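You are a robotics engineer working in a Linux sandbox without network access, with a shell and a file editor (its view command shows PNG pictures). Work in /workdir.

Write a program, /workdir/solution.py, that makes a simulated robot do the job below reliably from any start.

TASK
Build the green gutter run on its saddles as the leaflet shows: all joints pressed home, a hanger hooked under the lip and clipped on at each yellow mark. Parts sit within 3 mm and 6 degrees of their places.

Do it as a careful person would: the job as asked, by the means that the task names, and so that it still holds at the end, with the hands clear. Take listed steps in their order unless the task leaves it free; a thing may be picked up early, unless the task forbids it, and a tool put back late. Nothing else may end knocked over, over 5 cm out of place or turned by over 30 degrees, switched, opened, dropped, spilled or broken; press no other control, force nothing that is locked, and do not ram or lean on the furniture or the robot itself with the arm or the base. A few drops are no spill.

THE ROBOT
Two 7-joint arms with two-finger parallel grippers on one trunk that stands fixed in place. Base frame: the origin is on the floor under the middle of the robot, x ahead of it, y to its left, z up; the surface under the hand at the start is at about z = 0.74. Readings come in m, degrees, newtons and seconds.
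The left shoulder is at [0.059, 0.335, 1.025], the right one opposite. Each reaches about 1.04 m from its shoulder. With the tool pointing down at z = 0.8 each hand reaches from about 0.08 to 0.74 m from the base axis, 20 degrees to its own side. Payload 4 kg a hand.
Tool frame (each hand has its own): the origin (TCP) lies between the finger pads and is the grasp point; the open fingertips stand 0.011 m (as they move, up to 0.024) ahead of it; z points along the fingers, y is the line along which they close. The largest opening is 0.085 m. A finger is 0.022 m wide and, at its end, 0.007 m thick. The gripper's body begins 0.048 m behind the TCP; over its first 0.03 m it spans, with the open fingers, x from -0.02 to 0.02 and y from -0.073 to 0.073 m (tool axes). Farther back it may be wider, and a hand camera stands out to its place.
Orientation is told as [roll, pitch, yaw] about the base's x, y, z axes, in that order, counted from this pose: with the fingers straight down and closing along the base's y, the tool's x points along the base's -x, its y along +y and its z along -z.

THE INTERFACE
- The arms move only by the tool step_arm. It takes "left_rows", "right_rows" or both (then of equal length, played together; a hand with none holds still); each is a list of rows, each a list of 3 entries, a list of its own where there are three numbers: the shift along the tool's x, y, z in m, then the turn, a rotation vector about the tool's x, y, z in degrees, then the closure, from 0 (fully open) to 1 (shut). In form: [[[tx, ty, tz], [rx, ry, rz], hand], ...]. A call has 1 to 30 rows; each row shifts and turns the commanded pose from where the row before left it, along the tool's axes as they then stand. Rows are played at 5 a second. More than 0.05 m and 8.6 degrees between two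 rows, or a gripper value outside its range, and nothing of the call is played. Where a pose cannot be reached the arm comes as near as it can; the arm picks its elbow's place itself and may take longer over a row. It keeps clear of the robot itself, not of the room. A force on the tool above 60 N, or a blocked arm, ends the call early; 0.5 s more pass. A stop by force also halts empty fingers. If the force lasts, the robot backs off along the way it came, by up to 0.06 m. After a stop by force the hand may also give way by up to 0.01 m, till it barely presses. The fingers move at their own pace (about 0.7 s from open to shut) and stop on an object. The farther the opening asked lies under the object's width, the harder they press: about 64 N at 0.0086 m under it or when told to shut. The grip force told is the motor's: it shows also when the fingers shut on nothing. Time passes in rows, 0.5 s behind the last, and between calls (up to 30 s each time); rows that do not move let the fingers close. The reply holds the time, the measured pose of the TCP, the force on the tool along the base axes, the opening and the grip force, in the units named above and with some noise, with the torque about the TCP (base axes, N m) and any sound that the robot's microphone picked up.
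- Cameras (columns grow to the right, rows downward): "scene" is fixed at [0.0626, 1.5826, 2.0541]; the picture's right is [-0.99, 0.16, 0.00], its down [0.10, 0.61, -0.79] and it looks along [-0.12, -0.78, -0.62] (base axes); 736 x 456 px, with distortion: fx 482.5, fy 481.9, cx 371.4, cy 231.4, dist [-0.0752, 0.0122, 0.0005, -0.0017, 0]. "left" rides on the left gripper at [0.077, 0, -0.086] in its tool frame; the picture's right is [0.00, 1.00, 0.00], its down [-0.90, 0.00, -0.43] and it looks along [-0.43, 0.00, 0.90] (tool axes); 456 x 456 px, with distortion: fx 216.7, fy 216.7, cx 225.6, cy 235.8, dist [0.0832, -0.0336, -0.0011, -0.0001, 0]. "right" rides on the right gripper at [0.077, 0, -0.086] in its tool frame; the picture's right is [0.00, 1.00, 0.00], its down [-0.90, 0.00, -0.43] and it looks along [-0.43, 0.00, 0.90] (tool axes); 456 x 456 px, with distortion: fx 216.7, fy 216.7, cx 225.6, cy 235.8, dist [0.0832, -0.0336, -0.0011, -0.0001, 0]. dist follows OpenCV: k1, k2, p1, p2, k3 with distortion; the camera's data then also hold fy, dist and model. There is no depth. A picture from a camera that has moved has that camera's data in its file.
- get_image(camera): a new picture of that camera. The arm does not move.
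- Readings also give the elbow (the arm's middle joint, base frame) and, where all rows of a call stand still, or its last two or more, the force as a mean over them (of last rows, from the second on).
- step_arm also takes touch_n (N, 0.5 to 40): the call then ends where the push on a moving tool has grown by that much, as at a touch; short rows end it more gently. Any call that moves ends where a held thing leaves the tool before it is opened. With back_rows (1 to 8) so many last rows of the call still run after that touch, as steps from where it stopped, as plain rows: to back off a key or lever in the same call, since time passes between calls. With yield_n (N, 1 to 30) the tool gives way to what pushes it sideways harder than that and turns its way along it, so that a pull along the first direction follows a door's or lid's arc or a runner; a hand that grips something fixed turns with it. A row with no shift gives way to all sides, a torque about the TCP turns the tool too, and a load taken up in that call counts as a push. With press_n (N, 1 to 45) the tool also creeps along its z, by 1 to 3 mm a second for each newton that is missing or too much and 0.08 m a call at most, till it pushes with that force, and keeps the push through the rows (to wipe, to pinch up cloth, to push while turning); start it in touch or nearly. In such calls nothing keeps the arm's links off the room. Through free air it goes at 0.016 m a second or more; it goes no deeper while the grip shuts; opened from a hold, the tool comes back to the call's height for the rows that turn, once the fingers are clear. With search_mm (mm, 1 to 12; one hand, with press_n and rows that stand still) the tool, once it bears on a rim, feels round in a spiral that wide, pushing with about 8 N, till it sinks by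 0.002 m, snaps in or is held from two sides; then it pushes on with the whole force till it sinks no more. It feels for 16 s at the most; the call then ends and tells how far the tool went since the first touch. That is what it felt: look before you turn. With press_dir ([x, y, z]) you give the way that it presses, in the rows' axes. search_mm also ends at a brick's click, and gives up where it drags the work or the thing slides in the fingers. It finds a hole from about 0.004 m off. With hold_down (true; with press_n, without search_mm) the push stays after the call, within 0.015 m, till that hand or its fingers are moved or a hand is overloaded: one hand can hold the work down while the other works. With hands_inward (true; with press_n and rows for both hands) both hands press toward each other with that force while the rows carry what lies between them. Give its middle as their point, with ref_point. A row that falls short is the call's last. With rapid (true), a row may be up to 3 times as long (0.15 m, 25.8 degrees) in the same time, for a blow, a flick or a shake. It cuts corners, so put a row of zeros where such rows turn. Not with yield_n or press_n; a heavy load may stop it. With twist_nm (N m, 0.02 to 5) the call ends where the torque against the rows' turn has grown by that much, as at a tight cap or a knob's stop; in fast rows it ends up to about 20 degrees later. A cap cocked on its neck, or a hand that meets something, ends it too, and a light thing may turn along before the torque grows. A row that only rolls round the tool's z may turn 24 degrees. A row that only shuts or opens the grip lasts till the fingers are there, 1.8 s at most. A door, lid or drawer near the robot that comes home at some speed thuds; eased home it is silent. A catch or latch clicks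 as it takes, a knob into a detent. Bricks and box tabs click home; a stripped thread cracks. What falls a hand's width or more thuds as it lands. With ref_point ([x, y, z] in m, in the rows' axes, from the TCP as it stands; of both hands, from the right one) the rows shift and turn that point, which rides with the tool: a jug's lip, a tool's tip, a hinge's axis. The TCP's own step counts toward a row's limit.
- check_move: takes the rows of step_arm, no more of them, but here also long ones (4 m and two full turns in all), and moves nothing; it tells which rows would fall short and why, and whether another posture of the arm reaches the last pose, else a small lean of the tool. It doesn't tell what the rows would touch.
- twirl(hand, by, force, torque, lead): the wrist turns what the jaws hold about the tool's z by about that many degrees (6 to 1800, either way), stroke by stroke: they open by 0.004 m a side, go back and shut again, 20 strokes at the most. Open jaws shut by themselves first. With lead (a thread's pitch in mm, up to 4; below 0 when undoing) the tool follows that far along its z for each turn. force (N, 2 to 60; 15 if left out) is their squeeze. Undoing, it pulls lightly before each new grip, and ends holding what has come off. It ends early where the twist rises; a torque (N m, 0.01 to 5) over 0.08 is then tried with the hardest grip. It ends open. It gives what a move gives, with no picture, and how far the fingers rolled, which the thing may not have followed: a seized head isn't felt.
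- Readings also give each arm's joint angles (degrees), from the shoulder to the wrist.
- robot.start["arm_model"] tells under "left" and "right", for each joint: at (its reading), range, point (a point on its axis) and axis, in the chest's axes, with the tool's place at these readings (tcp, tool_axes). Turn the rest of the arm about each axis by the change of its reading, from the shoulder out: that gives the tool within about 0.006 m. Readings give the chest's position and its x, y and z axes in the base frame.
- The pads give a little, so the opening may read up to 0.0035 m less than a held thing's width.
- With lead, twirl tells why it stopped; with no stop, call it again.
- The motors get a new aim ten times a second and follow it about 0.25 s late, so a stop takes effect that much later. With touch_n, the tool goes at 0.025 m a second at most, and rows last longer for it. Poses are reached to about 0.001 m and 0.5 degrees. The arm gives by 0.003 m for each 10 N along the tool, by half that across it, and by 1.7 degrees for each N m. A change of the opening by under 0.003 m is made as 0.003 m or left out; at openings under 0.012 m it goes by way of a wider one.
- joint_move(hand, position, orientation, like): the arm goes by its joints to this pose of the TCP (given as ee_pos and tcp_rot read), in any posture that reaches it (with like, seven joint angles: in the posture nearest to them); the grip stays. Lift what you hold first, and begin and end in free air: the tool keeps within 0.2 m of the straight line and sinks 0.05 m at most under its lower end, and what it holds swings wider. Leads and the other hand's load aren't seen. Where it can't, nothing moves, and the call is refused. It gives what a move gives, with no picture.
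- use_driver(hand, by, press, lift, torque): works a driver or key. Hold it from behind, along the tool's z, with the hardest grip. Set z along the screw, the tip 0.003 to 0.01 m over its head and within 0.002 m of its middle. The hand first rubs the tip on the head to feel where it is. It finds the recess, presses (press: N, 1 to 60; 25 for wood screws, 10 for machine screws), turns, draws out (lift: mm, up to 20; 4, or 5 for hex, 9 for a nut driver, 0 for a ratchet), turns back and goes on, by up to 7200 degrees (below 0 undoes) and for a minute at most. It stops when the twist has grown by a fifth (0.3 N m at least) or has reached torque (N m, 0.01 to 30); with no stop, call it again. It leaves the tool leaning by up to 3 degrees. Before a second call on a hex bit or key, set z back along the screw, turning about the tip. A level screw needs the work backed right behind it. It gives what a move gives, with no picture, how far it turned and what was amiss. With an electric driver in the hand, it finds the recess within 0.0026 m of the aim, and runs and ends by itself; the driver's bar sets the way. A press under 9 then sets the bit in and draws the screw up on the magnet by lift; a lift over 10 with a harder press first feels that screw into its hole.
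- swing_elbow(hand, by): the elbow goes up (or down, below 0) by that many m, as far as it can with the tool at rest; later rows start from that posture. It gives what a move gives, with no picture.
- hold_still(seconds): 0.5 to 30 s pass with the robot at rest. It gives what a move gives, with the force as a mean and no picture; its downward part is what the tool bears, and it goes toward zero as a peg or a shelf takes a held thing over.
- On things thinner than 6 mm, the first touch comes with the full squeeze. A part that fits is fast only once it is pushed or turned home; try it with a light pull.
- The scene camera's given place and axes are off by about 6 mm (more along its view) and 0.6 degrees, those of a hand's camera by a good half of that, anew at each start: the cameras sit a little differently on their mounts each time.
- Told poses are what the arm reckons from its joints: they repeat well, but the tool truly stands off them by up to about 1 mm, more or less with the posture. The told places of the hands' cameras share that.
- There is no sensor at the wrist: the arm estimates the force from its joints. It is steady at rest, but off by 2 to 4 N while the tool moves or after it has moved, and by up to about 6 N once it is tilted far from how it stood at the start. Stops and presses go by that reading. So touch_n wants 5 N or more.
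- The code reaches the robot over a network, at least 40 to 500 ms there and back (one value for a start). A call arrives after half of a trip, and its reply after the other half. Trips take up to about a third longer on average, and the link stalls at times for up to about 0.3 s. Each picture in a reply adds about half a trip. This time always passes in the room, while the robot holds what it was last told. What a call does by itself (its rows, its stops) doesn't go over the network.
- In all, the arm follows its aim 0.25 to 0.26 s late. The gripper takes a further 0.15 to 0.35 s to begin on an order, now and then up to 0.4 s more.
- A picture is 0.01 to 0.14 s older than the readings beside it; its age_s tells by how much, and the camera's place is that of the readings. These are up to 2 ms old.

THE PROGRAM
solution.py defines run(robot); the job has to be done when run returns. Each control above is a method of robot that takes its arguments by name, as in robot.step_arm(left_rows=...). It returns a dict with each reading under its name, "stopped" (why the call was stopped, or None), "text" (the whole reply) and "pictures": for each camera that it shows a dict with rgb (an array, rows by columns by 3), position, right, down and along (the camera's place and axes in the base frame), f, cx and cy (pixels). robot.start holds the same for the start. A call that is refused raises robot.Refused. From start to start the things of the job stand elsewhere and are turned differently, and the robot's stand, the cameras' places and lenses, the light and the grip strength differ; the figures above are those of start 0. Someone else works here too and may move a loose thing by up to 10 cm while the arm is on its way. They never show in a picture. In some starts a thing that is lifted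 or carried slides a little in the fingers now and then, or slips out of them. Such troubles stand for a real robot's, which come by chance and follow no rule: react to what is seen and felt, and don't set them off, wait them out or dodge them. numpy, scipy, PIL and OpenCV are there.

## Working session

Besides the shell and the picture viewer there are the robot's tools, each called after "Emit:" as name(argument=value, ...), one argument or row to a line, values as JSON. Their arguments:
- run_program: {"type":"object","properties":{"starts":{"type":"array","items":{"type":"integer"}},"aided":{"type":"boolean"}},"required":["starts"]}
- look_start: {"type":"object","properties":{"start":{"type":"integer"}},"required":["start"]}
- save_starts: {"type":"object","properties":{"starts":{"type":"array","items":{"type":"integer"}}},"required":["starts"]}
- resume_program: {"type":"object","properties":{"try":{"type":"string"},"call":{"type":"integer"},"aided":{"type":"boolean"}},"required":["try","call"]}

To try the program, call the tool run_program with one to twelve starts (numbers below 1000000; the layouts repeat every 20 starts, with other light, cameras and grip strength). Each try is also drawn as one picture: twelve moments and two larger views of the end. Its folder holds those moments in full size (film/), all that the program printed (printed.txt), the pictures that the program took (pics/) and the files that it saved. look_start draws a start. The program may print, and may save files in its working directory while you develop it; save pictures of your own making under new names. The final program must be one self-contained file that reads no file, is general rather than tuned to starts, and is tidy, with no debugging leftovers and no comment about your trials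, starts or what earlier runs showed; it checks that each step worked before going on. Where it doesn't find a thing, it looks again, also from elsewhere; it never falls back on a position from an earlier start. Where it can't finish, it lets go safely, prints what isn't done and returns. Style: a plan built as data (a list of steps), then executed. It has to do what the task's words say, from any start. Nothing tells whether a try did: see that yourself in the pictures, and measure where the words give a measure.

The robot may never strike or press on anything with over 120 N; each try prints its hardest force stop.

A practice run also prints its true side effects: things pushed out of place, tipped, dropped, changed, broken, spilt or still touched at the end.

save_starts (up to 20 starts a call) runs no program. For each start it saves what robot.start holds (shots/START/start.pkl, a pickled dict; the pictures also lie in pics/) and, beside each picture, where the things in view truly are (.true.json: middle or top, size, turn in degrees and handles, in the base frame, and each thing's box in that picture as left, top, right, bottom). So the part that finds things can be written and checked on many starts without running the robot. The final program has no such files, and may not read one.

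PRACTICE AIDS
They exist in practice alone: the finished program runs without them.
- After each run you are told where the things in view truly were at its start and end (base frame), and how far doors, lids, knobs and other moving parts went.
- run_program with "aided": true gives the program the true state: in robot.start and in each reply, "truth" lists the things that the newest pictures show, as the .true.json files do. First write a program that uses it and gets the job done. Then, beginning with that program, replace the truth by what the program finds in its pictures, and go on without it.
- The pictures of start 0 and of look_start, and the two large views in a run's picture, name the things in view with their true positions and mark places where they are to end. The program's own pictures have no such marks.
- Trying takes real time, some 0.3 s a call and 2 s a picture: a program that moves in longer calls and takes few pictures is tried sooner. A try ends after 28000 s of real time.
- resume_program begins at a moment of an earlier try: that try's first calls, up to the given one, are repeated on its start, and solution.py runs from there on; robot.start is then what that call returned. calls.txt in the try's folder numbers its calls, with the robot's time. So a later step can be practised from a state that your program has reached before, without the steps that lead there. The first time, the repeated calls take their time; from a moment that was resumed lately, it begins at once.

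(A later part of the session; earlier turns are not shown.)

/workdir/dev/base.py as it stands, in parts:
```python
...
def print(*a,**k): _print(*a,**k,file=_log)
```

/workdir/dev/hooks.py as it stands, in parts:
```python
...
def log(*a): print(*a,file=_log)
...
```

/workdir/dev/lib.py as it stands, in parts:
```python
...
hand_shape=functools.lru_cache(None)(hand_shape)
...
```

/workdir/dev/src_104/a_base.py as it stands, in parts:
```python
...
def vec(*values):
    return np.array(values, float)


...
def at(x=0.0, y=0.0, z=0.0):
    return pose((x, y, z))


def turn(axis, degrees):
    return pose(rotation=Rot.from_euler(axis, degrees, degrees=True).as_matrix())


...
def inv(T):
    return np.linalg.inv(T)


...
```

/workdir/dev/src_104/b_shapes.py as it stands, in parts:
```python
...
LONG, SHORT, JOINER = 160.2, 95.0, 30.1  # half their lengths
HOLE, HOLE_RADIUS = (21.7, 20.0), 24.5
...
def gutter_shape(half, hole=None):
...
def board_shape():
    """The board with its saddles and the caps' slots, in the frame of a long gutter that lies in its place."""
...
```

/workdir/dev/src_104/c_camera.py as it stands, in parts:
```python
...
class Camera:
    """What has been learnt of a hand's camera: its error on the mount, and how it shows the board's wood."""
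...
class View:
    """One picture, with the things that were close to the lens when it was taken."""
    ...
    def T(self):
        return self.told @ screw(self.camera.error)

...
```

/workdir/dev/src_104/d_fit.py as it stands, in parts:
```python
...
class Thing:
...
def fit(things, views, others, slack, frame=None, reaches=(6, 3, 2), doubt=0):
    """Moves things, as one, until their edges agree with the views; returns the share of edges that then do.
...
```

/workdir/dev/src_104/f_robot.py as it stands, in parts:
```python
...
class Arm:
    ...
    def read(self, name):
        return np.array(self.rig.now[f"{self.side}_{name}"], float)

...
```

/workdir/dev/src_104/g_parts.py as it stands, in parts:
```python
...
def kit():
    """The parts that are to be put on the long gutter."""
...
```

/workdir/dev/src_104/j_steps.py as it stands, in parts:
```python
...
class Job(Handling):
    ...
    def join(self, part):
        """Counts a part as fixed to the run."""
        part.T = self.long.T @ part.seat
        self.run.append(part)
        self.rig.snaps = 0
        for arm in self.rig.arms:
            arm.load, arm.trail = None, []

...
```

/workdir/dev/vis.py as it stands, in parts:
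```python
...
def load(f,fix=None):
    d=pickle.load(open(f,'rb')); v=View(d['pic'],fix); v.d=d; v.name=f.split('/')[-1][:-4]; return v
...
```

```bash
cd /workdir && cat > dev/cagehand.py <<'E'
exec(open('/workdir/dev/lib.py').read())
import re
SH={p.name:p.shape for p in kit()}; SH['board']=board_shape(); SH['long gutter']=gutter_shape(LONG,HOLE)
def loadv(f):
    d=pickle.load(open(f,'rb')); pic=dict(d['pic']); 
    if pic['rgb'].ndim<3: pic['rgb']=cv2.imdecode(pic['rgb'],1)
    cam=Camera(); cam.error,cam.wood=d['error'],d['wood']
    v=View(pic,cam,[Thing('hand',hand_shape(round(w)),T) for T,w in d['hands']])
    th=[Thing(n,SH[n],T) for n,T in d['things']]; k=0 if d['side']=='left' else 1
    return v,th,(th[d['load'][k]] if d['load'][k] is not None else None),d['hands'][k][0],d['truth']
def cases():
  for f in sorted(glob.glob('runs/*/log.txt'))[::-1]:
    if int(f[5:8])<76: break
    s=open(f).read(); ns=[int(n) for n in re.findall(r'#(\d+) look \w+\n\s+follow [\d.]+ \[[^\]]*\] strainer',s)]
    for n in ns:
        if n==ns[0] or '612' in f: yield f[:-7]+'v%03d.pkl'%n
if __name__=='__main__':
  for f in cases():
    v,th,cage,tool,tr=loadv(f)
    if not tr: continue
    u=[t for t in tr if 'strainer' in t['name']]
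    if not u: continue
    u=u[0]; before=cage.T; pivot=tool@at(z=8); out=[]; t=time.time()
    for tilt in (0,12,-12,24,-24):
        cage.T=pivot@turn('y',tilt)@inv(pivot)@before
        a=fit([cage],[v],th,vec(3,0.5,6,0.5,10,0.5),pivot,reaches=(9,5,3,2))
        e=cage.middle-np.array(u['centre'])*1000
        out.append((a,np.degrees(np.arccos(cage.T[2,2])),np.linalg.norm(e)))
    print(f[5:-4],'t',u['tilt'],' | '.join('%.2f t%2.0f e%2.0f'%o for o in out),'%.1f'%(time.time()-t))
E
python3 dev/cagehand.py 2>&1 | head -60
```

```text
104_start617/v366 t 9 0.61 t 9 e 3 | 0.59 t 6 e 6 | 0.60 t10 e 3 | 0.54 t13 e 6 | 0.63 t10 e 3 0.2
104_start612/v317 t 22 0.48 t 6 e10 | 0.50 t21 e 3 | 0.46 t 7 e 8 | 0.50 t22 e 3 | 0.53 t28 e 8 0.2
104_start612/v320 t 22 0.53 t 2 e 8 | 0.58 t20 e 3 | 0.46 t 8 e12 | 0.57 t20 e 3 | 0.50 t27 e 8 0.2
104_start612/v323 t 9 0.49 t 8 e15 | 0.55 t 8 e14 | 0.45 t13 e15 | 0.52 t18 e12 | 0.44 t16 e13 0.2
104_start612/v326 t 9 0.49 t 4 e13 | 0.46 t11 e12 | 0.46 t16 e13 | 0.51 t23 e15 | 0.45 t16 e13 0.2
104_start612/v329 t 9 0.60 t 6 e12 | 0.60 t 8 e12 | 0.43 t11 e15 | 0.54 t20 e14 | 0.48 t23 e14 0.2
104_start609/v269 t 1 0.49 t 1 e 3 | 0.48 t 0 e 2 | 0.41 t21 e 3 | 0.48 t24 e 2 | 0.44 t21 e 3 0.2
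104_start603/v270 t 4 0.51 t 2 e 1 | 0.49 t 3 e 1 | 0.55 t 1 e 2 | 0.52 t23 e 2 | 0.49 t12 e 2 0.2
104_start600/v263 t 0 0.51 t 7 e 1 | 0.50 t 1 e 2 | 0.46 t10 e 2 | 0.56 t24 e 0 | 0.53 t22 e 2 0.2
104_start510/v345 t 1 0.57 t 7 e 3 | 0.51 t 5 e 4 | 0.57 t 8 e 3 | 0.57 t23 e 2 | 0.53 t26 e 3 0.2
103_start433/v339 t 1 0.55 t 2 e 1 | 0.51 t 9 e 1 | 0.53 t 9 e 3 | 0.47 t24 e 3 | 0.52 t23 e 1 0.3
100_start434/v270 t 0 0.48 t 6 e 2 | 0.45 t 5 e 2 | 0.50 t 7 e 2 | 0.49 t25 e 2 | 0.43 t15 e 2 0.3
100_start433/v338 t 0 0.53 t 7 e 4 | 0.58 t 5 e 5 | 0.61 t15 e 4 | 0.49 t24 e 2 | 0.51 t23 e 1 0.3
100_start432/v269 t 0 0.54 t 2 e 1 | 0.54 t 2 e 1 | 0.59 t 1 e 1 | 0.48 t21 e 3 | 0.52 t28 e 5 0.3
100_start424/v292 t 0 0.46 t 7 e 2 | 0.57 t 6 e 5 | 0.49 t11 e 3 | 0.47 t22 e 3 | 0.50 t12 e 4 0.2
100_start423/v300 t 0 0.49 t 6 e 2 | 0.59 t 5 e 5 | 0.47 t 9 e 3 | 0.46 t24 e 2 | 0.40 t16 e 1 0.2
100_start415/v281 t 1 0.49 t 7 e 3 | 0.53 t 4 e 5 | 0.51 t 8 e 3 | 0.52 t23 e 2 | 0.47 t19 e 3 0.3
098_start416/v267 t 0 0.55 t 8 e 3 | 0.56 t 5 e 5 | 0.56 t 9 e 3 | 0.48 t23 e 2 | 0.43 t25 e 4 0.3
098_start412/v269 t 0 0.53 t 1 e 1 | 0.52 t 1 e 1 | 0.55 t 9 e 3 | 0.46 t23 e 1 | 0.56 t23 e 4 0.2
098_start410/v356 t 0 0.53 t 1 e 1 | 0.56 t 1 e 1 | 0.57 t 1 e 1 | 0.48 t17 e 2 | 0.43 t13 e 6 0.2
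098_start409/v293 t 0 0.52 t 1 e 2 | 0.56 t 4 e 5 | 0.54 t10 e 3 | 0.50 t23 e 2 | 0.49 t26 e 3 0.2
098_start406/v296 t 1 0.54 t 6 e 3 | 0.50 t 8 e 6 | 0.57 t 7 e 3 | 0.49 t24 e 1 | 0.54 t23 e 3 0.2
097_start400/v298 t 0 0.49 t 8 e 3 | 0.55 t 2 e 2 | 0.47 t 9 e 3 | 0.41 t24 e 1 | 0.43 t20 e 5 0.2
095_start348/v122 t 1 0.53 t 0 e 3 | 0.49 t 4 e 2 | 0.54 t14 e 1 | 0.41 t24 e 7 | 0.45 t22 e 3 0.2
095_start343/v117 t 0 0.53 t 0 e 0 | 0.54 t 1 e 0 | 0.38 t19 e 3 | 0.50 t24 e 1 | 0.46 t21 e 3 0.2
094_start333/v379 t 0 0.50 t 2 e 4 | 0.42 t17 e 5 | 0.48 t 8 e 2 | 0.41 t23 e 1 | 0.40 t26 e 2 0.2
088_start326/v260 t 0 0.56 t 4 e 1 | 0.55 t 5 e 2 | 0.52 t10 e 4 | 0.50 t12 e 7 | 0.53 t16 e 4 0.2
088_start325/v261 t 0 0.55 t 1 e 0 | 0.59 t 1 e 2 | 0.54 t17 e 7 | 0.51 t20 e 2 | 0.51 t20 e 6 0.2
088_start324/v264 t 0 0.60 t 1 e 0 | 0.61 t 1 e 0 | 0.65 t 7 e 5 | 0.57 t13 e 3 | 0.55 t28 e 8 0.3
088_start323/v387 t 1 0.56 t 6 e 4 | 0.48 t 1 e 2 | 0.49 t16 e 6 | 0.42 t13 e10 | 0.49 t17 e 6 0.3
088_start322/v285 t 0 0.56 t 1 e 2 | 0.55 t 1 e 2 | 0.51 t 8 e 4 | 0.53 t19 e 3 | 0.51 t15 e 8 0.3
087_start333/v327 t 0 0.50 t 7 e 2 | 0.50 t 1 e 2 | 0.48 t 8 e 2 | 0.43 t23 e 5 | 0.45 t10 e 3 0.3
087_start321/v257 t 0 0.55 t 0 e 3 | 0.53 t 1 e 4 | 0.51 t12 e 4 | 0.55 t24 e 5 | 0.47 t16 e 5 0.3
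087_start320/v252 t 0 0.56 t 1 e 2 | 0.56 t 6 e 1 | 0.50 t11 e 3 | 0.38 t15 e 8 | 0.46 t12 e 3 0.3
087_start319/v263 t 0 0.50 t 1 e 1 | 0.51 t 1 e 1 | 0.52 t 8 e 3 | 0.43 t13 e 6 | 0.48 t20 e 7 0.3
087_start318/v264 t 0 0.52 t 1 e 1 | 0.55 t 8 e 3 | 0.45 t12 e 5 | 0.48 t21 e 3 | 0.47 t36 e 8 0.3
087_start317/v269 t 0 0.67 t 5 e 2 | 0.68 t 5 e 2 | 0.61 t 8 e 5 | 0.66 t16 e 8 | 0.56 t27 e 8 0.3
083_start332/v255 t 0 0.64 t 2 e 1 | 0.62 t 2 e 1 | 0.64 t 6 e 4 | 0.50 t17 e 8 | 0.51 t31 e 7 0.3
083_start316/v355 t 1 0.53 t 1 e 1 | 0.55 t 0 e 0 | 0.46 t15 e 7 | 0.44 t28 e 6 | 0.49 t15 e 7 0.3
083_start315/v260 t 0 0.49 t 7 e 2 | 0.52 t12 e 2 | 0.47 t19 e 5 | 0.51 t18 e 4 | 0.47 t19 e 5 0.3
083_start314/v295 t 0 0.54 t 1 e 1 | 0.59 t 4 e 2 | 0.53 t 7 e 4 | 0.48 t19 e 2 | 0.40 t19 e 6 0.3
083_start313/v265 t 1 0.58 t 3 e 1 | 0.59 t 3 e 1 | 0.59 t 7 e 5 | 0.47 t19 e 8 | 0.61 t28 e 8 0.2
083_start311/v247 t 1 0.64 t 1 e 1 | 0.64 t 1 e 1 | 0.62 t 1 e 2 | 0.53 t10 e 9 | 0.50 t31 e 8 0.2
082_start306/v249 t 0 0.59 t 0 e 2 | 0.62 t 1 e 2 | 0.50 t15 e 4 | 0.40 t13 e 5 | 0.47 t17 e 5 0.2
078_start312/v241 t 0 0.58 t 1 e 3 | 0.60 t 1 e 3 | 0.56 t13 e 7 | 0.37 t29 e 7 | 0.52 t14 e 7 0.2
078_start310/v240 t 1 0.50 t 5 e 2 | 0.55 t 1 e 3 | 0.50 t12 e 6 | 0.52 t21 e 2 | 0.55 t14 e 7 0.2
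078_start309/v251 t 0 0.50 t 8 e 3 | 0.56 t 2 e 4 | 0.52 t 9 e 4 | 0.47 t23 e 5 | 0.54 t10 e 5 0.2
078_start308/v253 t 0 0.47 t 8 e 2 | 0.47 t 1 e 2 | 0.46 t 9 e 2 | 0.32 t18 e 3 | 0.46 t15 e 4 0.3
078_start307/v256 t 0 0.53 t 1 e 1 | 0.58 t 5 e 2 | 0.50 t16 e 5 | 0.47 t21 e 4 | 0.47 t17 e 5 0.3
078_start305/v247 t 0 0.55 t 1 e 1 | 0.59 t 1 e 1 | 0.52 t13 e 5 | 0.52 t22 e 3 | 0.45 t26 e 8 0.3
078_start304/v240 t 0 0.61 t 5 e 2 | 0.48 t14 e 8 | 0.60 t12 e 5 | 0.56 t17 e 7 | 0.52 t27 e 7 0.2
078_start302/v302 t 0 0.49 t 6 e 2 | 0.54 t 7 e 3 | 0.50 t16 e 5 | 0.43 t21 e 4 | 0.50 t17 e 5 0.2
077_start303/v235 t 0 0.54 t 0 e 1 | 0.54 t 4 e 3 | 0.53 t10 e 3 | 0.47 t19 e 4 | 0.49 t12 e 5 0.2
077_start301/v236 t 0 0.52 t 1 e 3 | 0.51 t 1 e 1 | 0.38 t12 e 5 | 0.44 t17 e 1 | 0.42 t18 e 4 0.2
077_start200/v249 t 1 0.60 t 0 e 2 | 0.57 t 0 e 2 | 0.49 t11 e 5 | 0.45 t12 e 6 | 0.56 t15 e 7 0.2
077_start17/v236 t 0 0.55 t 1 e 1 | 0.60 t 1 e 1 | 0.56 t 9 e 2 | 0.48 t22 e 2 | 0.48 t19 e 5 0.2
```

```bash
cd /workdir && wc -l src/*.py && cat src/f_robot.py
```

```text
    89 src/a_base.py
   175 src/b_shapes.py
   141 src/c_camera.py
   249 src/d_fit.py
   139 src/e_search.py
   226 src/f_robot.py
   108 src/g_parts.py
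   295 src/h_bench.py
   331 src/i_hands.py
   470 src/j_steps.py
  2223 total

# ---------------------------------------------------------------- the robot

OPEN = 85.0
EYE = vec(77, 0, -86)  # a hand's camera in its tool frame


class Relief:
    """The height of the tallest thing at each place."""

    def __init__(self, things, margin=0):
        points = np.concatenate([apply(thing.T, thing.shape.cloud) for thing in things])
        self.low = points[:, :2].min(axis=0) - 40
        cells = ((points[:, :2] - self.low) / 2).astype(int)
        heights = np.full(cells.max(axis=0) + 20, points[:, 2].min(), np.float32)
        np.maximum.at(heights, tuple(cells.T), points[:, 2])
        self.heights = cv2.dilate(heights, np.ones((3 + margin // 2 * 2,) * 2))

    def room(self, points):
        """How far these points could sink before one of them touches."""
        cells = ((points[:, :2] - self.low) / 2).astype(int).clip(0, np.array(self.heights.shape) - 1)
        return np.min(points[:, 2] - self.heights[tuple(cells.T)])


class Room:
    """How near points come to a set of things."""

    def __init__(self, things):
        self.tree = cKDTree(np.concatenate([apply(thing.T, thing.shape.cloud) for thing in things]))

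    def distances(self, points, most):
        return self.tree.query(points, distance_upper_bound=most)[0].clip(None, most)

    def touches(self, points, margin):
        """Whether any of the points is within the margin of something."""
        return self.distances(points, margin).min() < margin


class Arm:
    """One arm: what it reads, what it was last told and what it holds."""

    def __init__(self, rig, side):
        self.rig, self.side, self.camera = rig, side, Camera()
        self.sign = 1 if side == "left" else -1
        self.aim, self.closure, self.zero = self.T, 0.0, np.zeros(3)
        self.trail = []  # the poses it has passed since it was last in free air
        self.load = self.grip = self.likeness = None  # the part in the hand, how it was gripped, and how it looked
        self.held = None  # that part's pose in the tool frame

    @property
    def other(self):
        return self.rig.right if self is self.rig.left else self.rig.left

    def read(self, name):
        return np.array(self.rig.now[f"{self.side}_{name}"], float)

    @property
    def T(self):
        return at(*1000 * self.read("ee_pos")) @ turn("xyz", self.read("tcp_rot")) @ down(0)

    @property
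    def width(self):
        return float(1000 * self.read("gripper_width"))

    @property
    def hand(self):
        return Thing("hand", hand_shape(round(self.width)), self.T)

    @property
    def bulk(self):
        """Points all over the hand and what it holds, in the tool frame."""
        points = hand_shape(round(self.width)).cloud
        return np.r_[points, apply(self.held, self.load.shape.cloud)] if self.load else points

    @property
    def force(self):
        return self.read("wrist_force") - self.zero

    @property
    def twisted(self):
        """Whether the arm has drifted far from its working posture."""
        return abs(self.read("joint angles")[2]) > 100 or self.read("joint angles")[5] < 10

    def note_free(self):
        """Notes that the hand is in free air, where it stands at what it was told."""
        self.aim, self.trail = self.T, []

    def lose(self):
        part, self.load = self.load, None
        part.lose()
        self.jaws(self.grip.opening)  # they may have caught it again
        return Trouble(f"the {part.name} has slipped out of the hand")

    def tare(self):
        if np.linalg.norm(self.read("wrist_force")) > 14:
            raise Trouble(f"the {self.side} hand bears on something")
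        self.zero = self.read("wrist_force")

    def stretch(self, T):
        """The distance from the shoulder to the wrist with the tool at this pose."""
        return np.linalg.norm(apply(T, (0, 0, -309.5)) - (59, self.sign * 335, 1025))

    def reaches(self, T):
        return 265 < self.stretch(T) < 708 and 55 < stance(T)[5] < 305

    def can_pass(self, *way):
        """Asks the robot whether the arm could go through these poses."""
        corners = [stance(T) for T in (self.aim, *way)]
        poses = [from_stance(s) for a, b in zip(corners, corners[1:]) for s in np.linspace(a, b, 6)[1:]]
        rows = [self.row(A, B) for A, B in zip([self.aim, *poses], poses)]
        try:
            return "every row is in reach" in self.rig.robot.check_move(**{f"{self.side}_rows": rows})["text"]
        except self.rig.robot.Refused:
            return False

    def track(self, way, speed, spin, pause):
        """One pose for each row of a way through these poses."""
        last, poses = stance(self.aim), []
        for goal in map(stance, way):
            step = goal - last
            swing = np.linalg.norm(step[3:5]) + abs(step[5])
            rows = int(np.ceil(5 * max(np.linalg.norm(step[:3]) / speed, swing / spin, 0.1)))
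            poses += [from_stance(last + step * min(k / rows, 1)) for k in range(1, rows + pause + 1)]
            last = goal
        return poses

    def row(self, A, B):
        six = unscrew(inv(A) @ B)
        return [(six[:3] / 1000).tolist(), np.degrees(six[3:]).tolist(), self.closure]

    def row_to(self, T):
        last, self.aim = self.aim, T
        return self.row(last, T)

    def go(self, *way, **how):
        return self.rig.go({self: way}, **how)

    def settle(self, T, **how):
        """Goes to a pose in free air and makes up for what the arm falls short by."""
        self.go(T, **how)
        self.aim = self.T
        if apart(self.T, T)[0] > 0.6:
            self.go(T, speed=30)

    def creep(self, T, **how):
        """Goes on to a pose and makes up for how far the hand has strayed along y."""
        self.aim = at(y=np.clip(self.T[1, 3] - self.aim[1, 3], -1, 1)) @ self.aim
        return self.go(T, **how)

    def feel_for_gap(self):
        """Presses down lightly and feels round till what the hand holds sinks in."""
        rows = {f"{self.side}_rows": [self.row(self.T, self.T)] * 30}
        self.rig.call("step_arm", **rows, press_n=8, press_dir=(-self.T[2, :3]).tolist(), search_mm=6)
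        self.aim = self.T

    def retrace(self):
        """Goes back into free air the way it came."""
        gaps = [sum(apart(self.T, T)) for T in self.trail]
        way = [self.T]
        for T in reversed(self.trail[:int(np.argmin(gaps)) or 1] if gaps else []):
            if sum(apart(way[-1], T)) > 2.5:
                way.append(T)
        self.go(*way, speed=50, spin=15, may_stop=True)
        self.note_free()

    def jaws(self, width):
        closure = float(np.clip(1 - width / OPEN, 0, 1))
        if closure != self.closure:
            self.closure = closure
            self.go(self.aim, pause=0)


class Rig:
    """Both arms, their cameras and the microphone."""

    def __init__(self, robot):
        self.robot, self.now = robot, robot.start
        self.snaps = self.pops = 0  # how often a joint has been heard to go home, and to come apart
        self.arms = self.left, self.right = Arm(self, "left"), Arm(self, "right")
        self.first_views = [View(robot.start["pictures"][arm.side], arm.camera, [arm.hand]) for arm in self.arms]

    def ask(self, control, **arguments):
        """The robot's reply to a call. What it has heard meanwhile is counted."""
        reply = getattr(self.robot, control)(**arguments)
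        heard = "".join(line for line in reply["text"].splitlines() if line.startswith("heard:"))
        self.snaps, self.pops = self.snaps + heard.count("snap"), self.pops + heard.count("pop")
        return reply

    def call(self, control, **arguments):
        """Makes a move; returns why it was stopped."""
        self.now = self.ask(control, **arguments)
        for arm in self.arms:
            if arm.load:
                arm.load.T = arm.T @ arm.held
        return self.now["stopped"]

    def go(self, ways, speed=200.0, spin=40.0, pause=1, may_stop=False, **how):
        """Takes one arm or both along their ways; returns why that was stopped, if it may be."""
        tracks = {arm: arm.track(way, speed, spin, pause) for arm, way in ways.items()}
        length, pops = max(map(len, tracks.values())), self.pops
        for arm, way in ways.items():
            arm.trail += [arm.T, *way[:-1]]
        for first in range(0, length, 30):
            batch = range(first, min(first + 30, length))
            rows = {f"{arm.side}_rows": [arm.row_to(track[min(k, len(track) - 1)]) for k in batch]
                    for arm, track in tracks.items()}
            stopped = self.call("step_arm", **rows, **how)
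            if self.pops > pops:
                raise Trouble("a joint has come apart")
            if stopped:
                for arm in tracks:
                    arm.aim = arm.T
                for arm in tracks:
                    if arm.load and "left the tool" in stopped and f"{arm.side} hand" in stopped:
                        raise arm.lose()
                if may_stop:
                    return stopped
                if "left the tool" not in stopped:
                    raise Trouble(f"a move was stopped: {stopped}")
                return self.go({arm: way[-1:] for arm, way in ways.items()}, speed, spin, pause, **how)
        return None

    def look(self, arm):
        picture = self.ask("get_image", camera=arm.side)["pictures"][arm.side]
        return View(picture, arm.camera, [a.hand for a in self.arms])
```

```bash
cd /workdir && cat src/i_hands.py
```

```text
# ---------------------------------------------------------------- taking, carrying and laying down

STEEPEST = 60  # the most that a hand leans to turn a part over


class Handling(Bench):

    @property
    def loose(self):
        return [part for part in self.parts if part not in self.run]

    def fits(self, room, T, grip, closed=None, margin=3):
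        """Whether the hand has room to come in along its fingers to a tool pose, and to shut there."""
        for width, back in (closed or grip.width, 0), *((grip.opening, back) for back in (0, 15, 30, 50, 75, 110, 160)):
            points = apply(T @ at(z=-back), hand_shape(round(width)).cloud)
            if points[:, 2].min() < self.level - 10 or room.touches(points, 2.5 if closed else margin):
                return False
        return apply(inv(self.board.T), points)[:, 0].max() < 200

    def shun(self, T):
        """A cost that keeps a grip that has failed from being tried again at once."""
        return 40 * sum(far < 10 and angle < 20 for far, angle in (apart(T, miss) for miss in self.misses))

    def choose(self, parts, arms, places):
        """A part, hand and grip with room to take the part and reach to bring it to these places on the run."""
        options = []
        for part in parts:
            for rank, grip in enumerate(part.grips):
                for twin in part.twins(15):
                    T = twin @ grip.tool
                    poses = [T, T @ at(z=-50), *(self.long.T @ place @ grip.tool for place in places)]
                    cost = rank + sum(apart(T, poses[-1])) / 30 + self.shun(T)
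                    options += [(cost + max(map(arm.stretch, poses)) / 30, part, twin, arm, grip)
                                for arm in arms if lean_of(T) < 50 and all(map(arm.reaches, poses))]
        rooms = {part: Room(self.without(part)) for part in parts}
        for margin in (20, 12, 3) if parts[0].shape.is_cage else (3,):  # with room to spare, it can be carried low
            for _, part, twin, arm, grip in sorted(options, key=lambda option: option[0]):
                if self.fits(rooms[part], twin @ grip.tool, grip, margin=margin):
                    part.T = twin
                    return part, arm, grip
        return None

    def above(self, T):
        """The tool pose, back along the fingers, at which the open hand is over everything."""
        relief, points = Relief(self.things, 8), hand_shape(85).cloud
        poses = [T @ at(z=-back) for back in range(45, 250, 15)]
        return next((B for B in poses if relief.room(apply(B, points)) > 12), poses[-1])

    def look_again(self, part, arm, grip):
        """Brings the hand over a part for a last look. Returns False if the part is no longer where it was."""
        arm.jaws(OPEN)
        before, views = part.T, []
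        normal = part.T[:3, 1] * -np.sign(part.shape.middle[1])
        attitudes = [None, (0, -25, 180)]
        if part.slot is not None and abs(normal[2]) < 0.5:  # from above, a standing cap is seen only edge on
            attitudes = [(lean * normal[1], -lean * normal[0], 180) for lean in (-30, 30)]
        for attitude in attitudes:
            over = self.viewpoint(arm, part.middle, attitude, 190) if attitude else self.above(part.T @ grip.tool)
            self.travel(arm, over)
            views.append(self.rig.look(arm))
            if fit([part], views, self.things, vec(4, 4, 0.1, 0.3, 0.3, 4), reaches=(9, 5, 3, 2)) > SEEN:
                if part.shape.is_round:
                    part.T = spun_like(part.T, before)
                return part.shape.gap(before, part.T) < 5
            part.T = before
        self.misses.append(part.T @ grip.tool)
        part.lose()
        return False

    def pick(self, part, arm, grip):
        """Grips a part. Returns False if it is no longer where it was."""
        if not self.look_again(part, arm, grip):
            return False
        T = part.T @ grip.tool
        if apart(arm.T, T)[1] > 8 or np.hypot(*(inv(T) @ arm.T)[:2, 3]) > 15:
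            self.travel(arm, self.above(T))
        arm.jaws(grip.opening)
        arm.settle(T @ at(z=-42), speed=80)
        self.grasp(part, arm, grip, T, blocked=arm.go(T, touch_n=14, may_stop=True))
        self.lift_off(arm)
        return True

    def grasp(self, part, arm, grip, T, blocked=None):
        """Shuts the fingers on a part, with the tool at this pose, and checks by their opening that they have it."""
        if not blocked:
            arm.jaws(grip.shut)
        if blocked or abs(arm.width - grip.width) > (3.5 if grip.width > 2 else 1.7) or arm.width < 0.8:
            arm.jaws(grip.opening)
            self.misses.append(T)
            part.lose()
            raise Trouble(f"the fingers missed the {part.name}")
        off = unscrew(inv(arm.T) @ T) * (1, 0, 1, 0, 1, 0)  # the pads centre the part and turn it square to them
        arm.load, arm.grip, arm.held, arm.likeness = part, grip, screw(off) @ inv(grip.tool), None
        part.T, arm.trail = arm.T @ arm.held, []

    def draw_in(self, arm):
        """Slides a part that has just been gripped at the board's edge inward, so that it cannot topple off there."""
        part, relief = arm.load, Relief(self.without(arm.load), 4)
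        middle = apply(inv(self.board.T), part.middle)[:2]
        inward = self.board.T[:3, :2] @ (middle.clip(*np.transpose([BOARD_X, BOARD_Y]) + [[32], [-32]]) - middle)
        for shift in (share * inward for share in (1, 0.8, 0.6, 0.4)):
            if np.linalg.norm(shift) > 3 and relief.room(apply(at(*shift) @ arm.T, arm.bulk)) > -3:
                arm.go(at(*shift) @ arm.aim, touch_n=11, may_stop=True)
                return

    def draw_out(self, arm):
        """Slides a part that has just been gripped out from under whatever overhangs it."""
        others = self.without(arm.load) if arm.load.slot is None else self.without(arm.load, self.board)
        room, points = Room(others), apply(arm.T, arm.bulk[::2])

        def scrape(shift):
            aside = np.linspace((0, 0, 7), (*shift, 7), int(np.linalg.norm(shift) / 3) + 2)
            path = np.r_[aside, np.linspace((*shift, 7), (*shift, 140), 45)]
            return np.sum((4 - room.distances(points + path[:, None], 4).min(axis=0)) ** 2) + np.linalg.norm(shift) / 2

        if scrape((0, 0)) > 4:
            x, y = self.long.T[:2, :2].T
            shifts = [far * (np.cos(a) * x + np.sin(a) * y) for far in (0, 8, 20, 36, 45, 80)
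                      for a in np.arange(8 if far else 1) * np.pi / 4]
            arm.go(at(z=7) @ arm.aim, at(*min(shifts, key=scrape), 7) @ arm.aim, speed=40)

    def lift_off(self, arm):
        """Notes how a part just gripped looks in the hand: before it can slide, unless it is hidden there."""

        def in_view(lift):
            eye = apply(arm.T, EYE)
            rays = apply(arm.load.T, arm.load.shape.cloud[::5]) - eye
            return np.mean(cast(eye + (0, 0, lift), rays, self.without(arm.load))[1] < 0.95) < 0.15

        wanted = arm.load.slot is None  # a cap is looked at by the other hand
        if wanted and in_view(0):
            arm.likeness = Likeness(self.rig.look(arm), arm.load)
        self.draw_in(arm)
        self.draw_out(arm)
        if wanted and arm.likeness is None:
            arm.go(at(z=next(filter(in_view, range(0, 120, 10)), 120) + 10) @ arm.aim, speed=100)
            arm.likeness = Likeness(self.rig.look(arm), arm.load)
        arm.trail = []

    def take(self, parts, arms, places):
        """Takes one of these parts so that it can be brought to these places; returns the hand that has it."""
        for _ in range(10):
            for part in parts:
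                if part.T is None:
                    self.seek(part)
            choice = self.choose(parts, arms, places)
            if choice is None:
                self.free_up(parts[0])
            elif self.pick(*choice):
                return choice[1]
        raise Trouble(f"the {parts[0].name} cannot be taken")

    def tool_for(self, arm, place):
        """The tool pose that has the held part at this place in the long gutter's frame."""
        return self.long.T @ place @ inv(arm.held)

    def bring(self, arm, place):
        """Carries the held part to a place by the run, and sets it there by sight."""
        self.travel(arm, self.tool_for(arm, place))
        self.aim_at(arm, place)

    def aim_at(self, arm, place):
        for _ in range(3):
            self.sight(arm)
            off = arm.load.shape.gap(arm.load.T, self.long.T @ place)
            arm.aim = arm.T
            arm.settle(self.tool_for(arm, place), speed=30, spin=10)
            if off < 3:
                break
        arm.tare()

    def let_go(self, arm, opening=None):
        arm.load = None
        arm.jaws(opening or arm.grip.opening)

    def hold(self, arm, grips):
        """Takes hold of the run with the first of these grips that the hand can reach."""
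        room = Room(self.things)
        grip = next((grip for grip in grips if arm.reaches(at(z=60) @ self.long.T @ grip.tool)
                     and self.fits(room, self.long.T @ grip.tool, grip, 14)), None)
        if grip is None:
            raise Trouble(f"the {arm.side} hand finds no hold on the run")
        arm.jaws(grip.opening)
        self.travel(arm, self.above(self.long.T @ grip.tool))
        arm.settle(self.long.T @ grip.tool @ at(z=-48), speed=80)
        if arm.go(self.long.T @ grip.tool, touch_n=14, may_stop=True):
            raise Trouble("the fingers met something at the run")
        arm.jaws(0)
        arm.tare()
        self.posted.append(arm)

    def release_run(self):
        for arm in self.posted:
            arm.jaws(18)
        for arm in self.posted:
            self.withdraw(arm)
            arm.jaws(OPEN)
        self.posted = []

    # ---- laying down and turning over

    def free_spots(self, part):
        """The roomiest places on the board's front strip."""
        points = np.concatenate([apply(inv(self.board.T) @ thing.T, thing.shape.cloud) for thing in self.without(part)])
        spots = np.array([(x, y) for x in (-165, -150, -180) for y in range(-480, 290, 15)], float)
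        room = cKDTree(points[points[:, 2] > BOARD_TOP + 3, :2]).query(spots)[0].clip(None, 90)
        far = np.abs(spots - (-165, apply(inv(self.board.T), part.middle)[1])) @ (0.7, 0.04)
        chosen = []
        for spot in spots[np.argsort(far - room)]:
            if len(chosen) < 7 and all(np.linalg.norm(spot - other) > 40 for other in chosen):
                chosen.append(spot)
        return chosen

    def restings(self, part, tool):
        """The ways to hold a part so that it falls into one of its rests when let go, as cost and orientation.

        tool is the tool's pose in the part's frame. The orientation is None for a cap's slot."""
        for rank, (rest, basin) in enumerate(part.rests):
            lean, axis = lean_of(rest @ tool), unit(np.cross((0, 0, -1), (rest @ tool)[:3, 2]))
            for tilt in {max(lean - most, 0) for most in (45, STEEPEST)}:
                for heading in (0, 30, -30, 60, -60, 90, -90, 135, -135, 180) if tilt <= basin else ():
                    cost = 150 * rank + 1.5 * tilt + (lean - tilt) / 2 + abs(heading) / 5
                    if part.slot is None or rank:
                        yield cost, turn("z", heading) @ screw(np.r_[0, 0, 0, -np.radians(tilt) * axis]) @ rest
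                    elif heading == 0:
                        yield cost, None

    def landing(self, part, arm, grip, orientation, spots, room):
        """The tool pose with which a hand can lay a part down in this orientation, if there is one."""
        if orientation is None:
            places = [self.board.T @ at(x) @ part.slot for x in (0, -45, 30)]
        else:
            middle, low = apply(orientation, part.shape.middle), apply(orientation, part.shape.cloud)[:, 2].min()
            places = [self.board.T @ at(*(spot - middle[:2]), BOARD_TOP - low) @ orientation for spot in spots]
        for place in places:
            T, points = place @ grip.tool, apply(place, part.shape.cloud[::3])
            if (arm.reaches(T) and arm.reaches(T @ at(z=-70)) and arm.reaches(at(z=60) @ T)
                    and (orientation is None or not room.touches(points + (0, 0, 13), 12))
                    and self.fits(room, T, grip)):
                return T
        return None

    def set_down(self, arm, T):
        """Lowers the held part till the board bears it, feeling for the gap of a slot, and lets go."""
        part, place = arm.load, T @ arm.held
        standing = part.slot is not None and place[2, 2] > 0.9
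        self.travel(arm, at(z=55) @ T, sag=35)
        if standing and arm.grip not in part.grips:
            self.sight_swing(arm)
            T = place @ inv(arm.held)
            arm.settle(at(z=30) @ T, speed=60)
        arm.go(at(z=-2) @ T, touch_n=7, may_stop=True)
        if standing and arm.T[2, 3] > T[2, 3] + 9:
            arm.feel_for_gap()
        arm.go(arm.T, speed=20)
        self.let_go(arm)
        part.lose()
        self.withdraw(arm, 90)

    def put_down(self, arm):
        """Lays down what a hand holds, as well as its grip allows."""
        part, spots, room = arm.load, self.free_spots(arm.load), Room(self.without(arm.load))
        grip = Grip(inv(arm.held), arm.grip.opening, arm.grip.shut, arm.grip.width)
        as_held = inv(self.board.T) @ pose(rotation=part.T[:3, :3])
        for _, orientation in [*sorted(self.restings(part, grip.tool), key=lambda entry: entry[0]), (0, as_held)]:
            T = self.landing(part, arm, grip, orientation, spots, room)
            if T is not None:
                return self.set_down(arm, T)
        return self.set_down(arm, at(z=-Relief(self.without(part)).room(apply(arm.T, arm.bulk))) @ arm.T)

    def relay(self, part):
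        """Takes a part any way it can be taken and lays it down in a better way. Returns False if there is none."""
        room, whole_room, spots = Room(self.without(part)), Room(self.things), self.free_spots(part)
        options = [(cost + lean_of(T) / 2 + grip.weakness(part.shape) + self.shun(T), twin, grip, orientation)
                   for twin in part.twins(45) for grip in part.pinches for T in [twin @ grip.tool]
                   if lean_of(T) <= STEEPEST and grip.weakness(part.shape) < 90
                   for cost, orientation in self.restings(part, grip.tool)]
        free = {}
        for _, twin, grip, orientation in sorted(options, key=lambda option: option[0]):
            T, key = twin @ grip.tool, (id(twin), grip)
            for arm in sorted(self.rig.arms, key=lambda arm: -arm.sign * T[1, 3]):
                if not (arm.reaches(T) and arm.reaches(T @ at(z=-70))):
                    continue
                if key not in free:
                    free[key] = self.fits(room, T, grip) and self.fits(whole_room, T, grip, grip.width + 8)
                landing = self.landing(part, arm, grip, orientation, spots, room) if free[key] else None
                if landing is not None and arm.can_pass(at(z=120) @ T, T, at(z=60) @ T, at(z=60) @ landing, landing):
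                    part.T = twin
                    if self.pick(part, arm, grip):
                        self.set_down(arm, landing @ inv(grip.tool) @ inv(arm.held))
                    return True
        return False

    def nudge(self, part):
        """Moves a part that lies in the gutter to the middle between two hangers. Returns False if it lies elsewhere.

        The fingertips push it from behind, or where a hanger leaves no room for that, draw it along from above."""
        x, y, z = apply(inv(self.long.T), part.middle)
        if len(self.marks) < 3 or abs(x) > 60 or z < 0:
            return False
        gap = int(y > self.marks[1])
        arm = self.left if gap else self.right
        goal, room = np.mean(self.marks[gap:gap + 2]), np.diff(self.marks)[gap] / 2 - 32
        side, on_top = np.sign(y - goal), abs(y - goal) + 38 > room
        start = vec(np.clip(x, -5, 22), goal + side * min(abs(y - goal) + 55, room), 0)
        T = self.long.T @ at(*start) @ at(z=24 + fingertip(20)) @ down(270)
        self.hold(arm.other, wall_grips((-310, -225) if gap else (70, 0)))
        arm.jaws(20)
        self.travel(arm, self.above(T))
        arm.settle(at(z=45) @ T, speed=80)
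        on_top &= bool(arm.go(T, touch_n=6, may_stop=True))
        way = self.long.T[:3, :3] @ (vec(HOLE[0], goal + side * (-5 if on_top else 38), 0) - start)
        arm.go(at(*way) @ arm.aim, speed=20, may_stop=True, **({"press_n": 8} if on_top else {"touch_n": 14}))
        self.withdraw(arm, 90)
        self.release_run()
        part.lose()
        return True

    def free_up(self, part):
        """Lays a part so that it can be taken, or else moves a neighbour out of the way."""
        room = Room([part])
        near = [other for other in self.loose if other is part or other.T is not None and other.slot is None
                and room.touches(apply(other.T, other.shape.cloud), 70)]
        for other in sorted(near, key=lambda other: np.linalg.norm(other.middle - part.middle)):
            if self.relay(other) or self.nudge(other):
                self.check_run()
                if other.T is None:
                    self.seek(other)
                return
        raise Trouble(f"there is no way to take the {part.name}")
```

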